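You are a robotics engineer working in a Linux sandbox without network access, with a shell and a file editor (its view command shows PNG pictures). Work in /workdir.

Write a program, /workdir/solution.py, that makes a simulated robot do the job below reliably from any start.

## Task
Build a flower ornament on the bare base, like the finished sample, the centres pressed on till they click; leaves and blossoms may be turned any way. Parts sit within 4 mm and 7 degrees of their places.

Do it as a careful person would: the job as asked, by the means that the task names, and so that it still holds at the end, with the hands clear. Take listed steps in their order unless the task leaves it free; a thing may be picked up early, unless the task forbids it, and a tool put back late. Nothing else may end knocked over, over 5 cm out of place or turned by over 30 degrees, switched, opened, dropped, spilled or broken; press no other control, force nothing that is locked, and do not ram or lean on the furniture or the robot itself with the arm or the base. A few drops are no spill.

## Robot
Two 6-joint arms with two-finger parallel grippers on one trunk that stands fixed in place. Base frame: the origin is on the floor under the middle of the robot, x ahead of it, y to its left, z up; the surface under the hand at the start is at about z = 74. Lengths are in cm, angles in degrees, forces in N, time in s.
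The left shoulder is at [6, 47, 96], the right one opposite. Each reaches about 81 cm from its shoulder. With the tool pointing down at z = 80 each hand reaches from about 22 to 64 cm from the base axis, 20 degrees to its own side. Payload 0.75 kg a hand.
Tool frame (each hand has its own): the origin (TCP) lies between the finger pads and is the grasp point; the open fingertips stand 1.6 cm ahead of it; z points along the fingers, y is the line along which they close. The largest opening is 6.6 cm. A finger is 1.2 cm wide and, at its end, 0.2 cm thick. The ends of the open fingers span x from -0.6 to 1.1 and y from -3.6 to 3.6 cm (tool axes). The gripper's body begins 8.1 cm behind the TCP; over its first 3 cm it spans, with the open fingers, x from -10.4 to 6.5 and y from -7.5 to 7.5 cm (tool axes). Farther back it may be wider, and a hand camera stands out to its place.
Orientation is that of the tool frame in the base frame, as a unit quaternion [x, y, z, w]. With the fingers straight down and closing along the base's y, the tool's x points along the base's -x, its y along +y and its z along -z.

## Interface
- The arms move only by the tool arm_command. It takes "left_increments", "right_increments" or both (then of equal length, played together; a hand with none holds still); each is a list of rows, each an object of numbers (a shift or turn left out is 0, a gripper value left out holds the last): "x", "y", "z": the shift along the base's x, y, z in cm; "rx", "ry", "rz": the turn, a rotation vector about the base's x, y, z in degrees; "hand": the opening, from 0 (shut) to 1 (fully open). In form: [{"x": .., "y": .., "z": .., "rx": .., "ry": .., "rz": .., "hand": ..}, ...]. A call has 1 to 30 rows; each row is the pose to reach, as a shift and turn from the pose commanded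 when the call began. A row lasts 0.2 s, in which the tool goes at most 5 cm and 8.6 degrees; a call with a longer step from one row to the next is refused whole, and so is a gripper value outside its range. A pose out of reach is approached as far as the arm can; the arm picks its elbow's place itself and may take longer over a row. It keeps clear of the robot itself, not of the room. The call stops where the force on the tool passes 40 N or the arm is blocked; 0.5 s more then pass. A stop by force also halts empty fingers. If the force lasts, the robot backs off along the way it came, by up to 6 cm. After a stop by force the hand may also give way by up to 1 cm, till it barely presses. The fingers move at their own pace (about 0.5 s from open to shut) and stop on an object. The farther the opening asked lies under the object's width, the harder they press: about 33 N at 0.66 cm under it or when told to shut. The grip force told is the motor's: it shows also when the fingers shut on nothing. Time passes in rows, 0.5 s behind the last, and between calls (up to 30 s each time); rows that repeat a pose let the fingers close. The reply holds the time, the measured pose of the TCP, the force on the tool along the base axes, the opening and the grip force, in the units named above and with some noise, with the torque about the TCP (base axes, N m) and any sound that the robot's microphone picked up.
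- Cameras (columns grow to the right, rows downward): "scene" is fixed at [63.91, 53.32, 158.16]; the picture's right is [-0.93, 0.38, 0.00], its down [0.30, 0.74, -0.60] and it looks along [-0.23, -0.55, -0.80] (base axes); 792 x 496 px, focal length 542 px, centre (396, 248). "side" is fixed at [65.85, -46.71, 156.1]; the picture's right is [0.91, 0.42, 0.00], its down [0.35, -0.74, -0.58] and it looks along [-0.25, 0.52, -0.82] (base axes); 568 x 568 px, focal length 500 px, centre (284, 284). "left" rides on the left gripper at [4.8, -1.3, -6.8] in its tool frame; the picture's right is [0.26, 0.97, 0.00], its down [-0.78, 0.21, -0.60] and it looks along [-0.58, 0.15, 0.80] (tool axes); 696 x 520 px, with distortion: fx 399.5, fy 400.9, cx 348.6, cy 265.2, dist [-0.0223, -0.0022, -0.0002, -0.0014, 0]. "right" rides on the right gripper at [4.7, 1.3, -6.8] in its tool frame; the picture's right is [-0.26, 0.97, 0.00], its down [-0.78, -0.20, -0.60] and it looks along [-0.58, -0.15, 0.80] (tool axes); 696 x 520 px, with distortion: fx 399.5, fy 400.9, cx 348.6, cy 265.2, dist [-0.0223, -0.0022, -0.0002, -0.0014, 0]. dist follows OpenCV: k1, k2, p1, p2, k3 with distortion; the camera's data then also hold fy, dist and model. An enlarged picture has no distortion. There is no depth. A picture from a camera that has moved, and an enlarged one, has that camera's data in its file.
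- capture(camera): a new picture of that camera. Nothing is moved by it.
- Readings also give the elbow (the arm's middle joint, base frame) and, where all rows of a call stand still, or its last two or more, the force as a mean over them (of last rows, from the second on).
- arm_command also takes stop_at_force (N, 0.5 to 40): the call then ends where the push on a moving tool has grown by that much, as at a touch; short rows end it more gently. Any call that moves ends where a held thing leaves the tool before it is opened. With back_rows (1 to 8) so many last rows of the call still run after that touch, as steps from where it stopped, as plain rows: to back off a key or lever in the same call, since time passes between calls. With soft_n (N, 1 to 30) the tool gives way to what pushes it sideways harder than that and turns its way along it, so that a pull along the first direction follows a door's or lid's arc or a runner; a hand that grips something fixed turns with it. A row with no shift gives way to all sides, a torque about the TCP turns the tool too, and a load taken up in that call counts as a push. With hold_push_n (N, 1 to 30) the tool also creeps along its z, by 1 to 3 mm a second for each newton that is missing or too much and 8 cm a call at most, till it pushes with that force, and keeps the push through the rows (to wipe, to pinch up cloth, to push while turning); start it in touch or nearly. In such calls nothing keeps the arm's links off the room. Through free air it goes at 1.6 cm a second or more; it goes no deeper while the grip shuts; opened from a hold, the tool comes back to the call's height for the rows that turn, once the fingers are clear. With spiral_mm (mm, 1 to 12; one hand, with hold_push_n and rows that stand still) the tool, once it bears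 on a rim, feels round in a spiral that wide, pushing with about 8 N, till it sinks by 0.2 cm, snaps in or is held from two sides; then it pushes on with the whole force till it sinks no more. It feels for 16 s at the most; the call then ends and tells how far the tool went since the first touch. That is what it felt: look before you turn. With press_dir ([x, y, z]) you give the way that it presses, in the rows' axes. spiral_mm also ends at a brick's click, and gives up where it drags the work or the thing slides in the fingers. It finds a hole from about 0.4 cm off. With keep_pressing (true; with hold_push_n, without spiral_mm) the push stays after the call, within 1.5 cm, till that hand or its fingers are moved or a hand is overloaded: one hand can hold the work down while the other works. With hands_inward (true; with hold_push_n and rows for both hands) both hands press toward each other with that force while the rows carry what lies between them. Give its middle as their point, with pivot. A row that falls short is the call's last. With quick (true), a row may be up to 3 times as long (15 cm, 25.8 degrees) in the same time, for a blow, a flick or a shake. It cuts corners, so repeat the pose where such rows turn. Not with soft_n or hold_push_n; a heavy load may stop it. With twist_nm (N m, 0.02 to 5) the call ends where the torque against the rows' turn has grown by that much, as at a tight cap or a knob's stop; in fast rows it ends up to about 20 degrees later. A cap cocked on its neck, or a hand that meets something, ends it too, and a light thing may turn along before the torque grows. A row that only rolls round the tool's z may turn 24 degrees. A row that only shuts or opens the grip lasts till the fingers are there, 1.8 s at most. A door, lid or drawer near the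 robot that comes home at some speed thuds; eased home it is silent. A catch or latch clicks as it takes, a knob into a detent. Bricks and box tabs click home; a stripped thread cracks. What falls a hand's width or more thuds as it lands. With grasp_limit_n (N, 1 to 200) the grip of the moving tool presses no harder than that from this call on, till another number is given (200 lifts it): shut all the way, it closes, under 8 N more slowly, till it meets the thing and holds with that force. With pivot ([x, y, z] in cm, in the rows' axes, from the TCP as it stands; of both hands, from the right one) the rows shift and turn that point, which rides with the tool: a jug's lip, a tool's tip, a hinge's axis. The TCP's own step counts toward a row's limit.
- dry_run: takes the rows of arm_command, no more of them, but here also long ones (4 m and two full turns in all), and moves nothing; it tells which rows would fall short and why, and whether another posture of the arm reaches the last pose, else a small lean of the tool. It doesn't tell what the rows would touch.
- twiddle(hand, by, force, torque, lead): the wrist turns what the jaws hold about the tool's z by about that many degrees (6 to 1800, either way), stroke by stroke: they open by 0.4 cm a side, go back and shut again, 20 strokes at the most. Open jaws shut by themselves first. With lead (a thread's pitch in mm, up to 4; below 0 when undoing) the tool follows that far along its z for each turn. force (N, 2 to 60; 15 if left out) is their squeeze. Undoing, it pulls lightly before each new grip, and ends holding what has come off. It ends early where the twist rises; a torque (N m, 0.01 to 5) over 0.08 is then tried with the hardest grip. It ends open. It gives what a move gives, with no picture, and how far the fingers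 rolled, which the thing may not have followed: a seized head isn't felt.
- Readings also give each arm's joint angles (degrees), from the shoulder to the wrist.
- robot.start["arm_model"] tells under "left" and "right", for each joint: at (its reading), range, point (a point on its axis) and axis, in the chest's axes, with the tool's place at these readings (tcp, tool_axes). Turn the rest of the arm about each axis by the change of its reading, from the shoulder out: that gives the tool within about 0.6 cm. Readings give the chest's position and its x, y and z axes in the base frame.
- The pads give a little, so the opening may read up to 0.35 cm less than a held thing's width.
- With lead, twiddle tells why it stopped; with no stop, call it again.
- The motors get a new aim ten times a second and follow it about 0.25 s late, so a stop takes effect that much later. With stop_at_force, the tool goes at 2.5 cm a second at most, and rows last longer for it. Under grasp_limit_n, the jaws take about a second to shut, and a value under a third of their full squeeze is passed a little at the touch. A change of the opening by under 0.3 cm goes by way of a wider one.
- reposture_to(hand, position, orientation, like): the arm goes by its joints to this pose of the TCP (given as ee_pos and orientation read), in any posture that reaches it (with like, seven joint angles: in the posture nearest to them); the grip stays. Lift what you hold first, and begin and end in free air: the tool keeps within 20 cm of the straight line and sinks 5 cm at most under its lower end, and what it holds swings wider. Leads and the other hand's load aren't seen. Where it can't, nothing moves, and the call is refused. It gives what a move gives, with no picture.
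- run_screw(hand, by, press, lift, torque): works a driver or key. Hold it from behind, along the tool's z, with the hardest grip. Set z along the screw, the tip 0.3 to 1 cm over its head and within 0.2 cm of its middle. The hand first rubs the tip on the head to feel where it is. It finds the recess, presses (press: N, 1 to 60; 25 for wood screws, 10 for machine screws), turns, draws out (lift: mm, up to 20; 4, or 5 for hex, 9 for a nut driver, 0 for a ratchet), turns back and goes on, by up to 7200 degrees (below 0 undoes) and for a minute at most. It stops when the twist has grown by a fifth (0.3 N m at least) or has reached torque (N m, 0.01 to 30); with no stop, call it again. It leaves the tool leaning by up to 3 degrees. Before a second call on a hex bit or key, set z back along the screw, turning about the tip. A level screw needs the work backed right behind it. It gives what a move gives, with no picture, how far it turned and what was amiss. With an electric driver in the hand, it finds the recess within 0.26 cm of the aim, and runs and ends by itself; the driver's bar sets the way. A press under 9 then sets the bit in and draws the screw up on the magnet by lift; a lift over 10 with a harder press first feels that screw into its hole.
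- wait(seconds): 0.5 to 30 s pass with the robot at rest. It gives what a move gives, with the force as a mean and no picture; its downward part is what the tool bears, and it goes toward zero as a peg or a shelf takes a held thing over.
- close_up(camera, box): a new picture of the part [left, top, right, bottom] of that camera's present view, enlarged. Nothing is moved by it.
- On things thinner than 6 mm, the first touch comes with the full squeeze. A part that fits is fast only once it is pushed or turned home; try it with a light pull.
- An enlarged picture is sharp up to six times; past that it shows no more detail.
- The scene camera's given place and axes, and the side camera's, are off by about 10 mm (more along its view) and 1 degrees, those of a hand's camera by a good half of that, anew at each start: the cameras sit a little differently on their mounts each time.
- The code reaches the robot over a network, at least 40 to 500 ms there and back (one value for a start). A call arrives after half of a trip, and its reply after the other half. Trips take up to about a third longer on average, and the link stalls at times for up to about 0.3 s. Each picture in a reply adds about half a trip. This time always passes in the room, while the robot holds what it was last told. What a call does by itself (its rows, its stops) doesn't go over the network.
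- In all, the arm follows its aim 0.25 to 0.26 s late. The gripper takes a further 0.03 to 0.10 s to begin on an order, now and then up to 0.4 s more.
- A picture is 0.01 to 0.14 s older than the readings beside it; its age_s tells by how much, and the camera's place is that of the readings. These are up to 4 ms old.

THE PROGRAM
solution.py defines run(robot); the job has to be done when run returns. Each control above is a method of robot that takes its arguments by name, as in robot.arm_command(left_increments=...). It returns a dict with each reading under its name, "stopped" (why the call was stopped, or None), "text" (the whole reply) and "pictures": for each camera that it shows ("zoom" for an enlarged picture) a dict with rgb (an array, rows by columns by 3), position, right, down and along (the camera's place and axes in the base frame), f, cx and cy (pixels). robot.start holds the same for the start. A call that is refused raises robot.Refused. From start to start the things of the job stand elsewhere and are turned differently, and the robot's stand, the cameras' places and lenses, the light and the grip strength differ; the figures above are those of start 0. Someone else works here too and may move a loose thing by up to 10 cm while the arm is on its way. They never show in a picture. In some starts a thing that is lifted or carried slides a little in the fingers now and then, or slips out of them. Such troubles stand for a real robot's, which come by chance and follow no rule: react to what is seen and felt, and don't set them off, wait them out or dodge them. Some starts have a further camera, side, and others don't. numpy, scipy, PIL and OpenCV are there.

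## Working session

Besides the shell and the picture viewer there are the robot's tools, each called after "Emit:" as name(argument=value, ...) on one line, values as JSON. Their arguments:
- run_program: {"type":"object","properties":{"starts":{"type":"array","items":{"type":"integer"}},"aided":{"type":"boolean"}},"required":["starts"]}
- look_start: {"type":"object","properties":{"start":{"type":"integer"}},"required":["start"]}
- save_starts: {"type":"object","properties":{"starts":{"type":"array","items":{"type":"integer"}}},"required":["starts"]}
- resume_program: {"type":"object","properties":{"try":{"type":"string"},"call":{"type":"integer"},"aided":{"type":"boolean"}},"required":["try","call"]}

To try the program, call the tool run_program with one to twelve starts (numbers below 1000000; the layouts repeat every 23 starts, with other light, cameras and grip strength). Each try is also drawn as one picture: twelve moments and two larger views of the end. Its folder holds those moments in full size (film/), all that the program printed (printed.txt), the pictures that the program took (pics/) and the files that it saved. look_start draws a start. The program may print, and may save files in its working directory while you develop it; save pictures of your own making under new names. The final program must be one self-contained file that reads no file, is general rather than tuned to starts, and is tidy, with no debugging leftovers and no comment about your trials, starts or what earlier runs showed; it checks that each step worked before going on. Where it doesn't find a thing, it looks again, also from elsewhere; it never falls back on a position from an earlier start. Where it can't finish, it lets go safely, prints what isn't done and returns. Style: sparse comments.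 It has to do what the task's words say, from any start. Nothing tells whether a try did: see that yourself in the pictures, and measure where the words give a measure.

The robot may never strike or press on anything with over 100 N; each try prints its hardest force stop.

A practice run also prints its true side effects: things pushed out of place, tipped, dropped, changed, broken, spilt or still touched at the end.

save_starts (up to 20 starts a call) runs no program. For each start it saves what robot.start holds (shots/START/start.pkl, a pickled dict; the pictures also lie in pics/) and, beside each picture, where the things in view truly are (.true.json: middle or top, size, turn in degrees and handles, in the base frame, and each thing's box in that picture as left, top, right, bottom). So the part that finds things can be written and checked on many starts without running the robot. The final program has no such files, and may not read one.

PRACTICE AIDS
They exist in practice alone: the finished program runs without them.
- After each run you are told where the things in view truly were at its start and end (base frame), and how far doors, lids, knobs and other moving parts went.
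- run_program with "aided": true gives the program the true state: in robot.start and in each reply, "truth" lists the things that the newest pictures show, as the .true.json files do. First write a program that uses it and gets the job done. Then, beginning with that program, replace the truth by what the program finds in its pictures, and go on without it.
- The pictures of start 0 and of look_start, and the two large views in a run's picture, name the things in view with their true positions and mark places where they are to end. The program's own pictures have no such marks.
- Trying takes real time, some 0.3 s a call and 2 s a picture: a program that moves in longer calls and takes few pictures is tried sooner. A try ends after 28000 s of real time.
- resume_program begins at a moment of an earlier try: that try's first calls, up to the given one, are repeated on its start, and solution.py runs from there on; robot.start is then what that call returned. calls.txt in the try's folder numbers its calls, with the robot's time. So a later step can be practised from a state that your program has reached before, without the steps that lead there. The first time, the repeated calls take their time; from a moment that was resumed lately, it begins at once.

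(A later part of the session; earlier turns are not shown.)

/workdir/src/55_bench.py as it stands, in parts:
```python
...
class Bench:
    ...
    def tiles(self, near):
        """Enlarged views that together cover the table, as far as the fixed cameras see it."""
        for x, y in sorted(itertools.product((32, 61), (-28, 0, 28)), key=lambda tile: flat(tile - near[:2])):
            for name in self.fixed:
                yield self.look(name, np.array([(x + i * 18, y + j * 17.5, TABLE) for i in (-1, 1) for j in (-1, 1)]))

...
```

View /workdir/runs/031_start99/film.png

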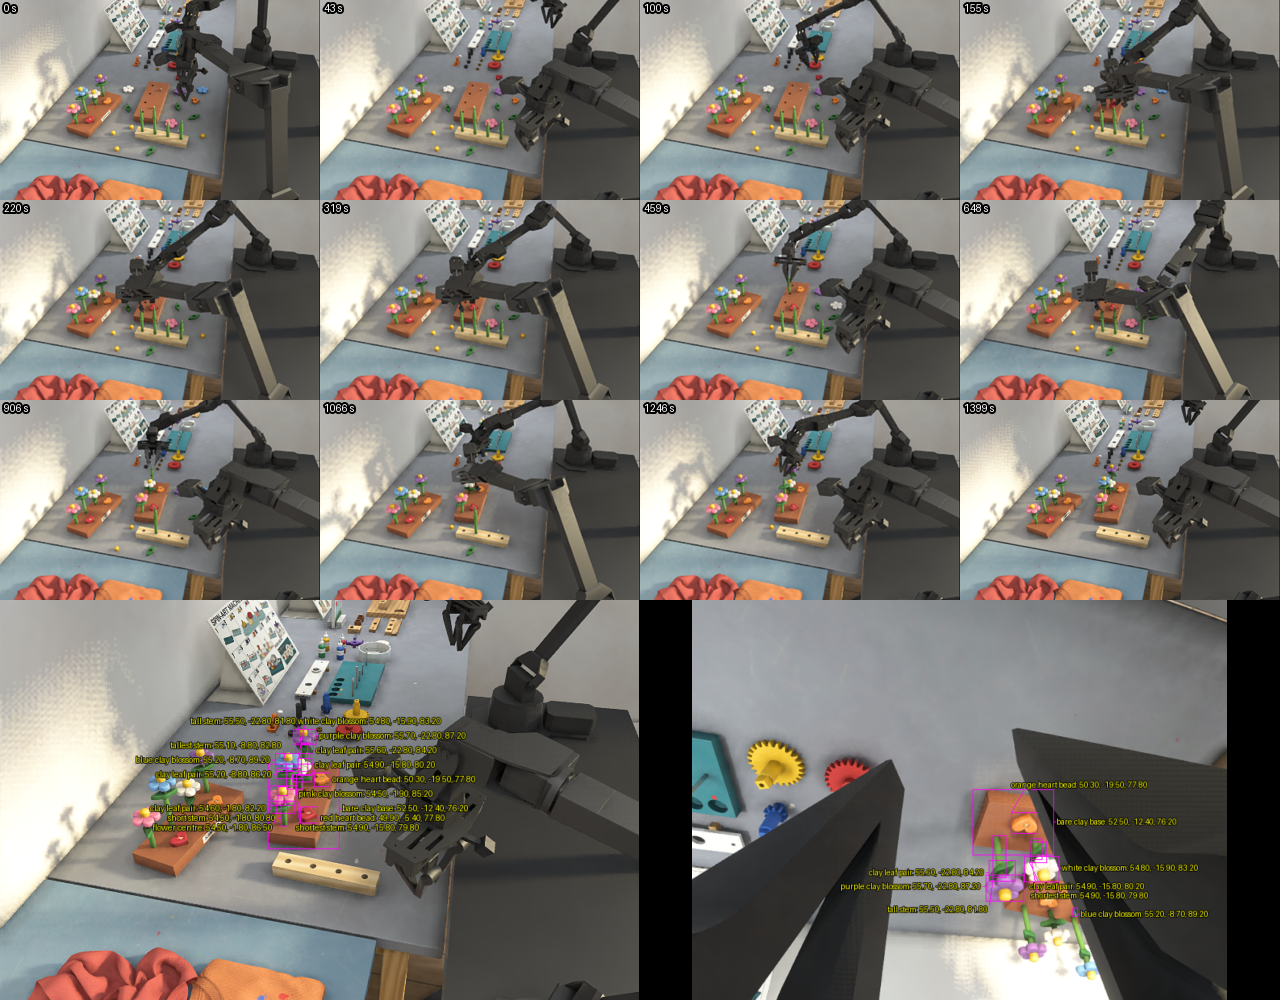

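```bash
cd /workdir && cat src/70_handling.py
```

```text
# ---------------------------------------------------------------- taking a part

def forget(bench, part, why, fell=True):
    """Strikes out a part that is not where it was taken to be, and gives the failure to raise."""
    bench.last_seen = part.middle * [1, 1, 0] + TABLE * UP
    bench.parts.remove(part)
    if fell or part.length:
        bench.falls.append((part.sort, bench.last_seen))
    for arm in bench.arms:
        arm.held = None if arm.held is part else arm.held
    return Failed(f"{part} {why}")


def locate(bench, arm, part, radius, earlier=()):
    """Fits a part that is not held to a new picture of the hand camera."""
    view, before = bench.look(arm), part.middle
    if radius:
        scan(view, part, radius, all_turns(part))
    matches = fit([(view, part)], (0.5, 0.3, 0.2, 0.12, 0.08, 0.05), earlier)
    (share, length), strain = agreement(view, part), np.linalg.norm(difference(arm.anchor.prior, arm.anchor.T)[:3])
    log("  locate", part.kind, part.T[:3, 3], heading(part.T[:3, 0]), share, length, likelihood(view, part), "lean", angle_between(part.T[:3, 2], UP), "anchor", difference(arm.anchor.prior, arm.anchor.T)[:3])  #D
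    show("locate", view, [part])  #D
    if radius and part.kind == "centre":
        share = likelihood(view, part)
    if share < (0.55 if radius else 0.35) or length < 2 * part.shape.radius ** 0.5 or strain > 0.95:
        arm.anchor = None
        bench.misses.append((part.sort, before))
        raise forget(bench, part, "is not where it was taken to be", fell=False)
    view.cache.clear()
    return matches


def unsettle(part, play):
    """Lets the next fit move a held part in the fingers by about so many cm."""
    part.assume(part.local, doubt(play, (15 * play, 15 * play, 40 * play), apply(inverse(part.local), PAD)))


def check_hold(bench, arm):
    """Measures how the held part sits in the fingers, seeking it farther and farther from where it sat."""
    part, before = arm.held, arm.held.local
    if not arm.holding:
        raise forget(bench, part, "is not in the fingers")
    view, found = bench.look(arm), []
    for play, radius in ((0.1, 0), (0.1, 0.75), (0.25, 0.75), (0.6, 1.8)):
        part.local = before
        unsettle(part, play)
        if radius:
            scan(view, part, radius, np.arange(-60, 61, 10) * (1 if part.kind == "leaf" else 0.4) if PERIOD[part.kind] else (0,))
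        fit([(view, part)], (1.5 * play, play, 0.15, 0.08, 0.05))
        share = agreement(view, part)[0]
        found.append((share - 0.15 * play - 0.05 * (radius > 0), part.local))
        if share > 0.87:
            break
    share, part.local = max(found, key=lambda pair: pair[0])
    log("  hold", arm.opening, difference(before, part.local) * [1, 1, 1, 57, 57, 57], np.array([f[0] for f in found]))  #D
    show("hold", view, [part])  #D
    if share < 0.35:
        part.local = before
        raise Failed(f"{part} does not sit in the fingers as it should")


def seize(arm, part, inside):
    """Lowers the open fingers round a part and shuts them; inside is the tool's pose in the part's frame."""
    goal, opening = inverse(arm.bias) @ part.T @ inside, arm.opening
    arm.settle(shifted(goal, 1.6 * UP), PAD, 0.3, 1.0, tries=2)
    arm.slide(goal, step=0.4)
    leaning = inside[2, 2] > -0.8 and not part.length
    arm.settle(goal, PAD, 0.15 if leaning else 0.25, 0.11 if leaning else 0.15, tries=2 + 3 * leaning)
    log("  at part", apply(goal, PAD) - apply(arm.T, PAD))  #D
    if part.kind == "leaf":  # its pointed shape shoots out of a hard grip that is askew
        arm.grip(0, 4)
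        if not (2.1 < arm.opening < 2.6 or arm.opening > 5.5):
            log("  askew", arm.opening)  #D
            arm.grip(opening)
            arm.slide(shifted(arm.T, 3 * UP))
            raise Failed(f"{part} did not come to rest between the fingers")
    arm.grip(0, 18 if part.kind == "leaf" else 200)
    local = inverse(arm.bias @ arm.T) @ part.T
    arm.held, arm.width, part.parent, part.fallen = part, arm.opening, arm.frame, False
    part.local = shifted(local, [0, inverse(inside)[1, 3] - local[1, 3], 0])
    arm.bodies()


def approach(bench, arm, part, inside, opening):
    """Brings the fingers over a part, and finds it exactly; till it is struck out, this counts as a setback."""
    planned, room = part.T @ inside, bench.room(arm, opening, [part], alone=True)
    lookout = lookout_over(room, planned)
    bench.setbacks.append((part.sort, arm, planned))
    if lookout is None:
        raise Failed(f"there is no free way to {part}")
    bench.make_way(arm, [lookout, arm.kin.solve(planned)])
    bench.travel(arm, lookout, opening)
    part.unsure(0.8)
    matches = locate(bench, arm, part, 2.5)
    change, joints = difference(planned, part.T @ inside), arm.kin.solve(part.T @ inside)
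    if (np.linalg.norm(change * [1, 1, 1, 4, 4, 4]) > 1.8 or ease(arm.kin, joints, 8) < NEVER
            or room.clearance(joints, working=True) < -0.3):
        bench.setbacks.pop()
        raise Failed(f"{part} lies otherwise than planned")
    arm.slide(shifted(inverse(arm.bias) @ part.T @ inside, 2.2 * UP), rest=2)
    locate(bench, arm, part, 0, matches)


def take(bench, arm, part, hold, tilt):
    inside, width = grasp(part, hold, tilt)
    approach(bench, arm, part, inside, opening_for(width))
    room = bench.room(arm, opening_for(width), [part], alone=True)
    lower = [grasp(part, hold, tilt, high)[0] for high in (0, 0.5) if tilt > 33]
    seize(arm, part, next((T for T in lower if merit(room, part.T @ T) > -4), inside))
    arm.slide(shifted(arm.T, (4.6 if part.length else 2.5) * UP), step=0.6)
    check_hold(bench, arm)
    bench.setbacks.pop()


def drag(bench, part, way):
    """Sets a corner of the shut fingertips in the part's hole and draws it along the table."""
    arm, inside, tip = way.arm, hook(part, way.along, way.tilt), FINGER_ENDS[0]
    approach(bench, arm, part, inside, opening_for(0))
    arm.grip(0)
    goal = shifted(inverse(arm.bias) @ part.T @ inside, -0.15 * UP)
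    arm.settle(shifted(goal, 1.1 * UP), tip, 0.15, 0.3)
    arm.slide(goal, step=0.3)
    log("  hooked", apply(goal, tip) - apply(arm.T, tip), arm.force)  #D
    arm.slide(shifted(goal, way.shift), step=0.4)
    log("  dragged", apply(goal, tip) + way.shift - apply(arm.T, tip), arm.force)  #D
    arm.slide(shifted(arm.T, 3 * UP), step=0.6)
    part.local = intended = shifted(part.local, way.shift)
    part.unsure(0.8)
    locate(bench, arm, part, 4)
    if flat(part.T[:3, 3] - intended[:3, 3]) < flat(way.shift) / 2:
        bench.setbacks.pop()


# ---------------------------------------------------------------- lining a part up with its seat

def loosen(bodies):
    """Lets the next fit find anew how these parts lean on the base or on each other."""
    for body in bodies:
        if isinstance(body, Part):
            body.assume(body.local, doubt(0.04, (1.5, 1.5, 3)))


class Sighting:
    """Views of a held part and of its seat, fitted together."""

    def __init__(self, bench, arm, seat):
        self.bench, self.arm, self.seat, self.part = bench, arm, seat, arm.held
        self.matches, self.lines, self.eyes, self.stands = [], [], [], []
        self.fixed = {name: Body(camera.T, doubt(0.3, 0.05)) for name, camera in bench.fixed.items()}
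        self.targets = own_bodies(bench, seat) + [bench.base] * (seat.on is bench.base)
        unsettle(self.part, 0.1)
        loosen(self.targets)

    @property
    def mouth(self):
        return apply(self.seat.T, self.seat.travel * UP)

    def frame(self):
        own = apply(self.part.T, self.part.shape.cloud)
        return np.vstack([own, self.mouth + corners(np.array([-3.5, -3.5, -5.5]), np.array([3.5, 3.5, 1]))])

    def promise(self, camera, blockers):
        """From 0 to 1, how much a camera at this pose would show of the part and the seat where they meet."""
        view = View(dict(rgb=np.zeros((300, 400, 0)), f=260, cx=200, cy=150), Body(camera), np.ones(3), blockers)
        view.camera.local = camera @ pose(R=swing(UP, apply(inverse(camera), self.mouth)))
        view.f = 12 * np.linalg.norm(camera[:3, 3] - self.mouth)
        lengths = []
        for bodies, around in (([self.part], self.part.T[:3, 3]), (self.targets, self.mouth)):
            points = np.vstack([outline(view, body, 3.0)[0] for body in bodies])
            lengths.append(0.25 * np.sum(np.linalg.norm(points - around, axis=1) < 3.4))
        return min(1.0, min(lengths) / 5)

    def look(self, eye):
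        """Adds a view to the fit, if it shows both the part and the seat as they should be."""
        view = self.bench.look(eye, None if eye is self.arm else self.frame())
        view.camera = self.fixed.get(eye, view.camera)
        held = Twin(self.part)
        movable = {b.origin: b.local for body in [held, view.camera] + self.targets for b in body.chain()}
        slack = (0.8, 0.5, 0.32, 0.2, 0.12, 0.08, 0.05)[eye in self.eyes:]
        matches = fit([(view, body) for body in [held] + self.targets], slack, self.matches)
        shares, lengths = np.transpose([agreement(view, body) for body in self.targets])
        part_seen, seat_seen = agreement(view, held)[0] > 0.45, shares @ lengths > max(2.5, 0.55 * lengths.sum())
        lower_end = np.prod(agreement(view, held, held.T[:3, 3]))
        show("sight", view, [held] + self.targets)  #D
        rep = (np.array(agreement(view, held)), lower_end, shares, lengths)  #D
        view.cache.clear()
        if part_seen and seat_seen:
            self.matches += matches
        else:
            for body, local in movable.items():
                body.local = local
        if part_seen and seat_seen and lower_end > 1.5:
            self.lines.append(unit(self.mouth - view.camera.T[:3, 3]))
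            self.eyes += [eye] * (eye not in self.eyes)
        log("  sight", getattr(eye, "hand", eye), *rep, part_seen and seat_seen, "off", self.offset(), "hand", difference(self.part.prior, self.part.local) * [1, 1, 1, 57, 57, 57], "lean", np.degrees(self.seat.T[:2, 2]))  #D
        return part_seen and seat_seen

    @staticmethod
    def vagueness(lines):
        """How ill these lines of sight fix a level offset: 1 for two at right angles, more for worse."""
        lines = [line for i, line in enumerate(lines) if all(angle_between(line, other) > 8 for other in lines[:i])]
        grip = sum((np.eye(3) - np.outer(line, line) for line in lines), 0.01 * np.eye(3))
        return np.linalg.eigvalsh(np.linalg.inv(grip)[:2, :2])[-1]

    def watcher_posture(self):
        """Where the other hand's camera adds most to what has been seen."""
        bench, mouth, found = self.bench, self.mouth, []
        watcher = bench.other(self.arm)
        lowered = self.arm.kin.solve(shifted(self.arm.T, self.seat.T[:3, 3] - self.part.T[:3, 3]), self.arm.joints)
        room = bench.room(watcher, other_also_at=[q for q in [lowered] if q is not None])
        postures = [watcher.joints]
        for side, rise, far in itertools.product(range(-60, 61, 15), (14, 26, 38, 50), (22, 30, 40)):
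            azimuth = radial(watcher, mouth) + side
            place = mouth + far * (np.sin(np.radians(rise)) * UP - np.cos(np.radians(rise)) * toward(azimuth))
            R = tool_axes(azimuth - 0.3 * side, 66 - rise)
            postures.append(watcher.kin.solve(pose(place - R @ watcher.mount[:3, 3], R)))
        for joints in postures:
            comfort = ease(watcher.kin, joints, 0)
            if comfort > NEVER:
                camera = watcher.kin.forward(joints) @ watcher.mount
                seen, far = in_sight(camera, np.array([mouth, self.part.T[:3, 3]]))
                line = unit(mouth - camera[:3, 3])
                new = all(angle_between(line, mouth - stand) > 10 for stand in self.stands)
                if new and seen.all() and camera[2, 3] > TABLE + 12 and room.clearance(joints) > 2.5:
                    gain = np.log(self.vagueness(self.lines + [line])) if self.lines else 0.0
                    found.append((0.5 * comfort - gain - far[0] / 60 - 0.4 * np.abs(joints - watcher.joints).max(), joints, camera))
        blockers = [b for b in bench.blockers() if b.parent is not watcher.frame and b.shape is not LINK]
        found = sorted(found, key=lambda way: -way[0])[:25]
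        found = [(value + 2.5 * self.promise(camera, blockers), joints) for value, joints, camera in found]
        for _, joints in sorted(found, key=lambda way: -way[0])[:4]:
            if room.plain_route(watcher.joints, joints) is not None:
                return joints

    def gather(self):
        """Looks till the part's offset from its seat is known in both level directions."""
        bench, watcher = self.bench, self.bench.other(self.arm)
        self.look(self.arm)
        for name, camera in self.fixed.items():
            if self.promise(camera.T, bench.blockers()) > 0.7:
                self.look(name)
        for _ in range(3):
            joints = self.watcher_posture() if self.vagueness(self.lines) > 2.5 else None
            if joints is None:
                break
            if np.abs(joints - watcher.joints).max() > 0.01:
                bench.travel(watcher, joints)
            self.stands.append((watcher.T @ watcher.mount)[:3, 3])
            self.look(watcher)
        if not self.lines:
            raise Failed(f"{self.part} could not be seen against its seat")

    def again(self):
        """Looks once more from the same places, for the part may have shifted in the fingers; tells whether it was seen."""
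        self.matches = [m for m in self.matches if m["body"].origin is not self.part]
        unsettle(self.part, 0.12)
        return any([self.look(eye) for eye in self.eyes])

    def offset(self):
        """Where the part is now, in the seat's frame."""
        self.arm.bodies()
        return apply(inverse(self.seat.T), self.part.T[:3, 3])


# ---------------------------------------------------------------- putting a part on

class Insertion(Sighting):
    """Brings a held part down on its seat at a given turn, learning how far from its aim the arm lands."""

    def __init__(self, bench, arm, seat, yaw):
        super().__init__(bench, arm, seat)
        self.yaw, self.trim, self.gain = yaw, np.zeros(3), 0.85

    def goal(self, height):
        """The tool's pose, by the readings, that holds the part in line with its seat and so far over it."""
        return inverse(self.arm.bias) @ self.seat.T @ pose(height * UP, yawed(self.yaw)) @ inverse(self.part.local)

    def dip(self, top, bottom, rise=True, aside=np.zeros(3)):
        """Gives the height over the seat that the part comes down to."""
        goal, end = shifted(self.goal(bottom), aside), self.part.local[:3, 3]
        self.arm.descend(shifted(goal, self.trim), top - bottom, rise)
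        if not self.arm.holding:
            raise Failed(f"{self.part} has slipped out")
        if bottom > self.seat.rim:
            miss = apply(goal, end) - apply(self.arm.T, end)
            if miss[2] < -1.1:
                raise Failed(f"something holds {self.part} up")
            self.trim, self.gain = np.clip(self.trim + self.gain * miss, -0.7, 0.7), 0.55
        log("  dip", bottom - self.seat.rim, self.offset() - self.seat.rim * UP, "trim", self.trim, self.arm.force)  #D
        return self.offset()[2]

    def enter(self):
        """Dips the part, more and more to the sides, till it goes in over the rim; it hovers to be looked at before each dip."""
        rim, inward = self.seat.rim, radial(self.arm, self.mouth) + 180
        stiff = self.seat.host is self.bench.base  # a stem on the base's rim, or a heart on its peg, does not slip in by itself
        self.dip(self.seat.travel + 1.55, self.seat.travel + 0.65)
        for attempt in range(7):
            if not self.again():
                return False
            self.dip(rim + 1.25 if attempt else self.seat.travel + 1.25, rim + 0.5)
            aside = 0.025 * attempt * (attempt > 1) * toward(137 * attempt) + 0.1 * stiff * toward(inward)
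            if self.dip(rim + 0.8, rim - 0.5, aside=aside) > rim - 0.28 and stiff:
                self.arm.stir(inward)
                log("  stir", self.offset() - rim * UP, self.arm.force)  #D
            if self.offset()[2] < rim - 0.28:
                return True
            self.dip(rim + 1.4, rim + 0.6)
        return False

    def lower(self):
        """Slides the part down in short goes, so that it is not forced where it sticks; gives the height that is left."""
        height = self.offset()[2]
        for _ in range(6):
            before, height = height, self.dip(height, max(-0.25, height - 1.2), rise=False)
            if height < 0.15 or height > before - 0.1:
                break
        return height

    def straighten(self):
        """Brings the stem under the held part upright."""
        stem = self.seat.host
        if stem is not self.bench.base:
            stem.local = stem.seat.local @ pose(R=yawed(heading(stem.local[:3, 0])))
            way = (self.seat.T[:3, 3] - apply(self.seat.T, self.offset())) * [1, 1, 0]
            self.arm.settle(shifted(self.arm.T, way), self.part.local[:3, 3], 0.25, 0.4, tries=2)
            log("  straighten", way)  #D

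    def run(self):
        """Tells whether the part is on its seat or, having slipped out over it, may be."""
        self.arm.heard = ""
        try:
            self.gather()
            if not self.enter() or self.lower() > self.seat.rim - 0.4:
                return False
            if self.seat.kind == "centre":
                self.arm.press((7, 11))
            self.straighten()
            return True
        except Failed as error:
            log("FAILED in insertion", error)  #D
            print(f"Trying again: {error}.")
            self.arm.rest()
            return not self.arm.holding


def release(arm, host, local, lift):
    """Opens the fingers and draws them up; the part stays at this pose on its host."""
    part = arm.held
    arm.grip(opening_for(max(arm.opening, arm.width) + 0.1))
    arm.held, part.parent, part.local, part.score = None, host, local, 1.0
    arm.slide(shifted(arm.T, lift * UP), step=0.6)


def inspect(bench, eyes, part, seat, least):
    """How far over its seat a part sits that has been let go; least is how well it has to show there."""
    bodies, seated, views = list(dict.fromkeys([part] + own_bodies(bench, seat))), part.local, []
    frame = apply(seat.T, corners(np.array([-4, -4, -5]), np.array([4, 4, 2 + (part.length or 0)])))
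    for some in (eyes, [name for name in bench.fixed if name not in eyes]):
        part.local = seated
        loosen(bodies)
        part.assume(seated, doubt((0.05, 0.05, 0.3), (2, 2, 6)))
        views += [bench.look(eye, frame) for eye in some]
        for view in views:
            view.camera = view.camera if view.camera.parent else Body(view.camera.T, doubt(0.3, 0.05))
        pairs = list(itertools.product(views, bodies + [bench.base] * (seat.on is bench.base)))
        fit(pairs, (0.5, 0.3, 0.2, 0.12, 0.08, 0.05))
        (share, length), height = mean_agreement(views, part), difference(seated, part.local)[2]
        log("  inspect", share, length, height, "lean", np.degrees(part.T[:2, 2]), np.degrees(seat.T[:2, 2]), np.ravel([agreement(view, part) for view in views]))  #D
        if share > 0.6 and length > 3 and height < 0.25:
            break
    for view in views: show("inspect", view, bodies)  #D
    if share < least and length > 3:
        raise forget(bench, part, "did not stay on its seat")
    return height


def push_home(arm, centre):
    """Presses on the top of a centre with shut fingertips."""
    arm.grip(0)
    R = arm.T[:3, :3]
    tip = FINGER_ENDS[np.argmin(FINGER_ENDS @ R[2])]
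    goal = pose(apply(inverse(arm.bias) @ centre.T, 2 * centre.shape.middle) - R @ tip, R)
    arm.settle(shifted(goal, 0.7 * UP), tip, 0.12, 0.3)
    log("  push", apply(goal, tip) - apply(arm.T, tip))  #D
    arm.slide(shifted(goal, -0.1 * UP), step=0.3)
    arm.press((5, 9, 14, 20))
    arm.slide(shifted(arm.T, 2 * UP), step=0.6)


def hover(bench, arm, seat):
    """Carries the held part over a seat; gives the turn at which it is to go on."""
    part = arm.held
    room = bench.room(arm, opening_for(arm.opening), [part] + own_bodies(bench, seat), alone=True)
    value, yaw = placement(room, inverse(part.local), seat)
    if value < NEVER:
        raise Failed(f"{part} can't be put on as it is held")
    seated = seat.T @ pose(R=yawed(yaw)) @ inverse(part.local)
    above = arm.kin.solve(shifted(seated, (seat.travel + 1.6) * UP))
    bench.make_way(arm, [above, arm.kin.solve(seated)])
    bench.travel(arm, above)
    check_hold(bench, arm)
    return yaw


def put(bench, arm, seat):
    """Puts the held part on a seat and lets go; tells whether it is fast there."""
    part = arm.held
    for _ in range(4):
        yaw = hover(bench, arm, seat)
        if seat.on is None:
            arm.descend(seat.T @ pose(-0.2 * UP, yawed(yaw)) @ inverse(part.local), 1.8, rise=False)
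            arm.bodies()
            release(arm, None, on_table(part.T), 2.5)
            return False
        insertion = Insertion(bench, arm, seat, yaw)
        if insertion.run():
            slipped, inside, eyes = not arm.holding, inverse(part.local), list(dict.fromkeys([arm] + insertion.eyes[-1:]))
            release(arm, seat.host, seat.local @ pose(R=yawed(yaw)), seat.travel + 2)
            height = inspect(bench, eyes, part, seat, 0.5 if slipped else 0.3)
            for _ in range(3):
                if seat.kind == "centre" and not arm.clicked:
                    push_home(arm, part)
                    height = inspect(bench, eyes, part, seat, 0.3)
            if seat.kind == "centre" or height < 0.35:
                part.local = shifted(part.local, -height * UP)
                return seat.kind != "centre" or arm.clicked
            seize(arm, part, inside)
        arm.slide(insertion.goal(seat.travel + 1.6), step=0.6)
        if not insertion.lines:
            for each in (bench.other(arm), arm):
                bench.park(each)
            bench.check_base()
    raise Failed(f"{part} did not go on")


def put_down(bench, arm):
    """Lays the held part on a free spot of the table, as flat as the hand allows, and leaves it to be found anew."""
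    part, options = arm.held, []
    room = bench.room(arm, opening_for(arm.opening), [part], alone=True)
    others = room.balls[:, :3] * [1, 1, 0] + TABLE * UP
    for spot, side, tilt in itertools.product(free_spots(bench, part, 12), range(-75, 76, 25), range(-40, 56, 6)):
        T = resting(part.shape, spot, tool_axes(radial(arm, spot) + side, tilt) @ part.local[:3, :3])
        tool, half = T @ inverse(part.local), (part.length or 1) / 2 * toward(heading(T[:3, 2]))
        value = min(merit(room, shifted(tool, up * UP)) for up in (0.2, 2.5))
        if value > NEVER:
            gap = segment_distance(others, spot - half, spot + half).min()
            options.append((value - 8 * apply(T, part.shape.middle)[2] - 40 * ramp(gap, 4, 0) ** 2, tool))
    if not options:
        raise Failed(f"there is no place to put {part} down")
    tool = max(options, key=lambda option: option[0])[1]
    bench.travel(arm, arm.kin.solve(shifted(tool, 2.5 * UP)))
    arm.descend(tool, 2.5, rise=False)
    arm.bodies()
    release(arm, None, part.T, 3)
    forget(bench, part, "was put down")
```

```bash
cd /workdir && cat > endm.py <<'E'
import sys,glob,cv2,numpy as np
run=sys.argv[1]; tiles=[]
for d in sorted(glob.glob(f'runs/{run}_start*'),key=lambda s:int(s.split('start')[1])):
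    f=sorted(glob.glob(d+'/film/*.png'))[-1]; im=cv2.imread(f)
    h,w=im.shape[:2]
    c=im[int(h*0.22):int(h*0.72),int(w*0.17):int(w*0.66)]
    c=cv2.resize(c,(620,396),interpolation=cv2.INTER_CUBIC)
    cv2.putText(c,d.split('start')[1],(5,25),0,0.9,(0,0,255),2); tiles.append(c)
while len(tiles)%3: tiles.append(tiles[0]*0)
cv2.imwrite('o.png',np.vstack([np.hstack(tiles[i:i+3]) for i in range(0,len(tiles),3)])); print(im.shape)
E
python3 endm.py 031
```

```text
(400, 640, 3)
```

View /workdir/o.png

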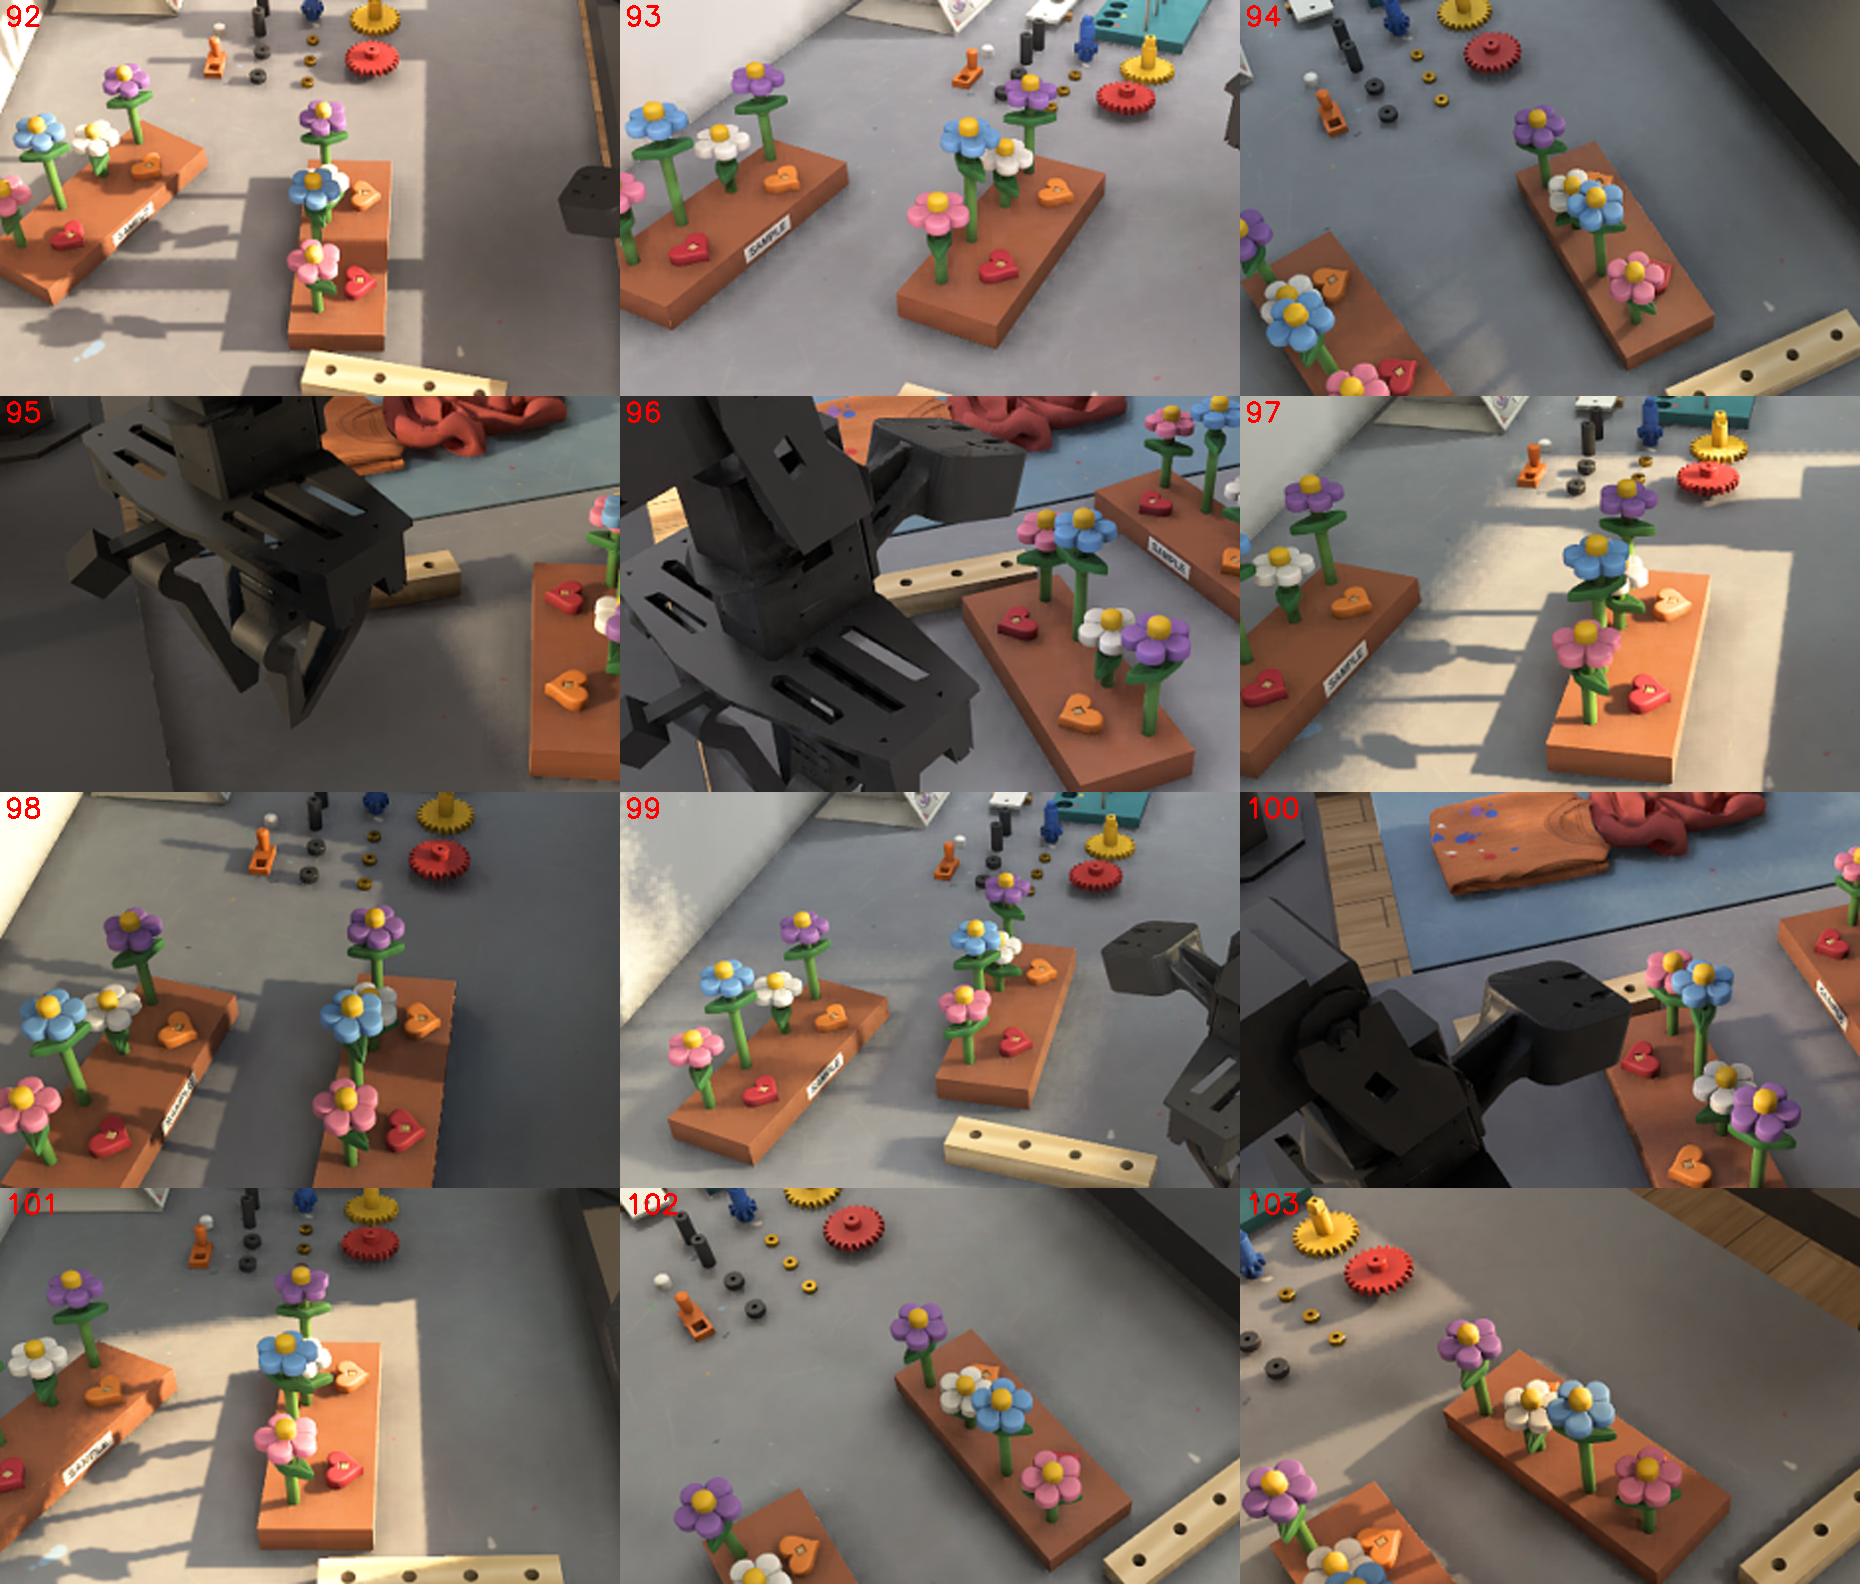

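```bash
cd /workdir && sed -n 60,260p src/30_arm.py
```

```text
        tool, points, axes = self.frames(q)
        masses = ((0.8, (points[1] + points[2]) / 2, 1), (0.75, (points[2] + points[3]) / 2, 2),
                  (0.9, 0.55 * points[3] + 0.45 * tool[:3, 3], 5))
        return sum(-0.098 * kg * (np.cross(at - points, UP) * axes).sum(1) * (np.arange(6) <= last) for kg, at, last in masses)


def camera_pose(picture):
    u, _, v = np.linalg.svd(np.column_stack([picture["right"], picture["down"], picture["along"]]))
    return pose(picture["position"], u @ v)


def moved_by(x):
    return pose(x[:3], turn(x[3:]))


class Arm:
    """One arm: its true pose from the readings, and commands that make up for sag and joint friction."""
    SAG = np.radians([0, 0.16, 0.11, 0.3, 0.4, 0])
    BAND = np.radians([0.2, 0.65, 0.45, 0.2, 0.2, 0.25])
    GIVE = np.radians([0.8, 0.24, 0.24, 1.0, 0.5, 1.0])
    # deviations of the calibration: six joint offsets, flex of four joints, the camera's mount
    UNSURE = np.r_[np.radians([1.5, 1.0, 1.0, 3.0, 3.0, 3.0, 0.05, 0.1, 0.3, 0.3]), 0.5, 0.5, 1.0, np.radians([0.7] * 3)]

    def __init__(self, robot, hand):
        self.robot, self.hand = robot, hand
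        self.kin = Kinematics(robot.start["arm_model"][hand], np.array(robot.start["chest position"]))
        self.fix, self.tension = np.zeros(16), np.zeros(6)
        self.note(robot.start)
        self.nominal_mount = inverse(self.read) @ camera_pose(robot.start["pictures"][hand])
        self.aim, self.trust, self.held, self.width, self.heard = None, 0.0, None, 0.0, ""
        self.anchor = self.frame = None

    def bodies(self):
        """Fingers and palm as they stand. Their frame hangs on an anchor, which takes up the arm's error hereabouts."""
        T = self.T
        if self.anchor is None or np.linalg.norm(difference(self.anchor.prior, T) * [1, 1, 1, 30, 30, 30]) > 14:
            self.anchor, self.frame = Body(T, doubt(0.25, 0.4)), None
        local = inverse(self.anchor.prior) @ T
        if self.frame is None or np.abs(self.frame.prior - local).max() > 0.02:
            self.frame = Body(local, doubt(0.02, 0.08), self.anchor)
        if self.held:
            self.held.parent = self.frame
        _, elbow, wrist = self.kin.frames(self.joints)[1][1:4]
        links = [Body(pose(a, swing(UP, b - a)), shape=LINK) for a, b in ((self.kin.shoulder, elbow), (elbow, wrist))]
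        return [Body(np.eye(4), None, self.frame, shape) for shape in (gripper(round(self.opening, 2)), PALM)] + links

    @property
    def bias(self):
        """Takes the tool's pose by the readings to that by the latest pictures."""
        return self.frame.T @ inverse(self.anchor.prior @ self.frame.prior)

    def note(self, reply):
        self.read = pose(reply[self.hand + "_ee_pos"], Rotation.from_quat(reply[self.hand + "_orientation"]).as_matrix())
        self.q = np.radians(reply[self.hand + "_joint angles"])[self.kin.real]
        self.opening = reply[self.hand + "_opening"]
        self.force = np.array(reply.get(self.hand + "_mean force", reply[self.hand + "_contact_force"]))  #D

    @staticmethod
    def offsets(load, fix):
        return fix[:6] + np.r_[0, fix[6:10], 0] * load

    def true(self, read, q):
        """The true pose of the tool, from the readings of its pose and of the joints."""
        return read @ inverse(self.kin.forward(q)) @ self.kin.forward(q + self.offsets(self.kin.load(q), self.fix))

    @property
    def T(self):
        return self.true(self.read, self.q)

    @property
    def mount(self):
        return self.nominal_mount @ moved_by(self.fix[10:])

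    @property
    def joints(self):
        """The true joint angles; the tool's pose is read more finely than the joints themselves."""
        rough = self.q + self.offsets(self.kin.load(self.q), self.fix)
        fine = self.kin.solve(self.T, rough)
        return rough if fine is None or abs(rough[4]) < 0.12 else fine

    @property
    def holding(self):
        return self.held is not None and self.opening > (0.7 if self.held.length else 1.4)

    @property
    def clicked(self):
        """Whether a snap has been heard, and no pop of it coming undone."""
        return self.heard.rfind("snap") > self.heard.rfind("pop")

    def command_for(self, joints, tension):
        load = self.kin.load(joints)
        return joints - self.offsets(load, self.fix) - self.SAG * load + tension

    def send(self, commands, opening=None, **options):
        """Plays joint commands as rows; the first command is the one that holds now."""
        poses = [self.kin.forward(commands[0])]
        for a, b in zip(commands, commands[1:]):
            for n in range(1, 80):
                more = [self.kin.forward(a + (b - a) * (i + 1) / n) for i in range(n)]
                steps = np.array([difference(A, B) for A, B in zip(poses[-1:] + more, more)])
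                if (np.linalg.norm(steps[:, :3], axis=1).max() < 4.0 and np.linalg.norm(steps[:, 3:], axis=1).max() < 0.14
                        and np.abs(b - a).max() < 0.17 * n):
                    break
            poses += more
        self.aim = commands[-1]
        for first in range(0, len(poses) - 1, 30):
            origin, rows = poses[first], []
            for T in poses[first + 1:first + 31]:
                values = np.r_[T[:3, 3] - origin[:3, 3], np.degrees(rotvec(T[:3, :3] @ origin[:3, :3].T))]
                rows.append(dict(zip(("x", "y", "z", "rx", "ry", "rz"), values.tolist())))
                if opening is not None:
                    rows[-1]["hand"] = float(np.clip(opening / 6.6, 0, 1))
            reply = self.robot.arm_command(**{self.hand + "_increments": rows}, **options)
            self.note(reply)
            self.heard += " ".join(line for line in reply["text"].splitlines() if line.startswith("heard"))
            if "heard" in reply["text"] or reply["stopped"]: log("  !", self.hand, reply["stopped"], reply["text"].splitlines()[-1], self.opening)  #D
            if reply["stopped"] or np.linalg.norm(difference(self.read, poses[first + len(rows)]) * [1, 1, 1, 25, 25, 25]) > 7:
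                log("  ! short", difference(self.read, poses[first + len(rows)]), np.degrees(self.q))  #D
                self.aim, self.tension = None, np.zeros(6)
                if reply["stopped"]:
                    raise Failed(f"the {self.hand} arm was stopped: {reply['stopped']}")
                raise FellShort(f"the {self.hand} arm fell short")

    def command_now(self):
        """The joint command that holds now: as it was sent, corrected by where the arm came to rest."""
        implied = self.command_for(self.joints, self.tension)
        return implied if self.aim is None else implied + self.trust * (self.aim - implied)

    def follow(self, path, opening=None, rest=0, gently=False):
        """Moves through true joint postures. gently: each joint first takes up its slack."""
        start = last = self.joints
        commands = [self.command_now()]
        for joints in path:
            step = joints - last
            before, self.tension = self.tension, np.where(np.abs(step) > 3e-4, np.sign(step) * self.BAND, self.tension)
            if gently and len(commands) == 1 and np.any(before * self.tension <= 0):
                commands += [self.command_for(last, self.tension)] * 2
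            commands.append(self.command_for(joints, self.tension))
            last = joints
        self.trust = 0.4 if np.abs(last - start).max() < 0.06 else 0.0
        self.send(commands + commands[-1:] * rest, opening)

    def line(self, goal, step=1.0):
        """The joint postures along a straight line from the present pose."""
        T, joints, path = self.T, self.joints, []
        way, spin = goal[:3, 3] - T[:3, 3], rotvec(goal[:3, :3] @ T[:3, :3].T)
        n = int(max(np.linalg.norm(way), 25 * np.linalg.norm(spin)) / step) + 1
        for i in range(1, n + 1):
            joints = self.kin.solve(pose(T[:3, 3] + way * i / n, turn(spin * i / n) @ T[:3, :3]), joints)
            if joints is None:
                raise Failed("out of reach")
            path.append(joints)
        return path

    def slide(self, goal, step=1.0, rest=1):
        self.follow(self.line(goal, step), rest=rest, gently=True)

    def descend(self, goal, drop, rise):
        """Comes straight down by drop to a pose, each joint always from the same side; rise: goes up there first."""
        high, low = (self.kin.solve(shifted(goal, up * UP), self.joints) for up in (drop, 0))
        if high is None or low is None:
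            raise Failed("out of reach")
        now, self.trust = self.command_now(), 1.0
        self.tension = np.where(low - high > -1e-6, self.BAND, -self.BAND)
        down = [self.command_for(joints, self.tension) for joints in np.linspace(high, low, int(drop / 0.35) + 2)]
        self.send([now] + [self.command_for(high, -1.2 * self.tension)] * 3 * rise + down + down[-1:])

    def grip(self, opening, newtons=200):
        self.send([self.command_now()] * 2, opening, grasp_limit_n=newtons)

    def rest(self):
        self.send([self.command_now()] * 2)

    def press(self, forces):
        """Adds these downward forces one after the other till a click is heard, and takes them away again."""
        now, bend = self.command_now(), self.GIVE * (self.kin.jacobian(self.joints)[:3].T @ -UP) / 100
        self.aim = now
        for newtons in forces:
            if not self.clicked:
                self.send([self.aim, (self.aim + now + bend * newtons) / 2] + [now + bend * newtons] * 2)
                log("  press", newtons, self.T[:3, 3], self.force)  #D
        self.send([self.aim, (self.aim + now) / 2, now - bend, now - bend])

    def stir(self, first):
        """Draws a small level circle round the last command, beginning in this direction, and ends a little deeper."""
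        now, rates = self.aim, np.linalg.pinv(self.kin.jacobian(self.joints))[:, :3]
        ways = [0.5 * toward(first - 36 * k) for k in range(11)] + [0 * UP, -0.15 * UP, -0.15 * UP]
        self.send([now] + [now + rates @ way for way in ways])

    def settle(self, goal, point, side, height, tries=5):
        """Nudges the arm till a point of the tool is this near to its goal, sideways and in height."""
        for _ in range(tries):
            miss = apply(goal, point) - apply(self.T, point)
            turned = np.degrees(np.linalg.norm(difference(goal, self.T)[3:]))
            if flat(miss) < side and abs(miss[2]) < height and turned < 1.5:
                break
            self.follow(self.line(goal, 0.5), rest=1, gently=flat(miss) > 0.4 or abs(miss[2]) > 0.4)
```

```bash
cd /workdir && python3 - <<'E'
import cv2,glob
im=cv2.imread(sorted(glob.glob('runs/031_start95/film/*.png'))[-1]); cv2.imwrite('o.png',cv2.resize(im[40:330,300:640],None,fx=3,fy=3,interpolation=cv2.INTER_CUBIC))
E
cmp solution.py runs/031_start95/solution.py && echo same
```

```text
same
```

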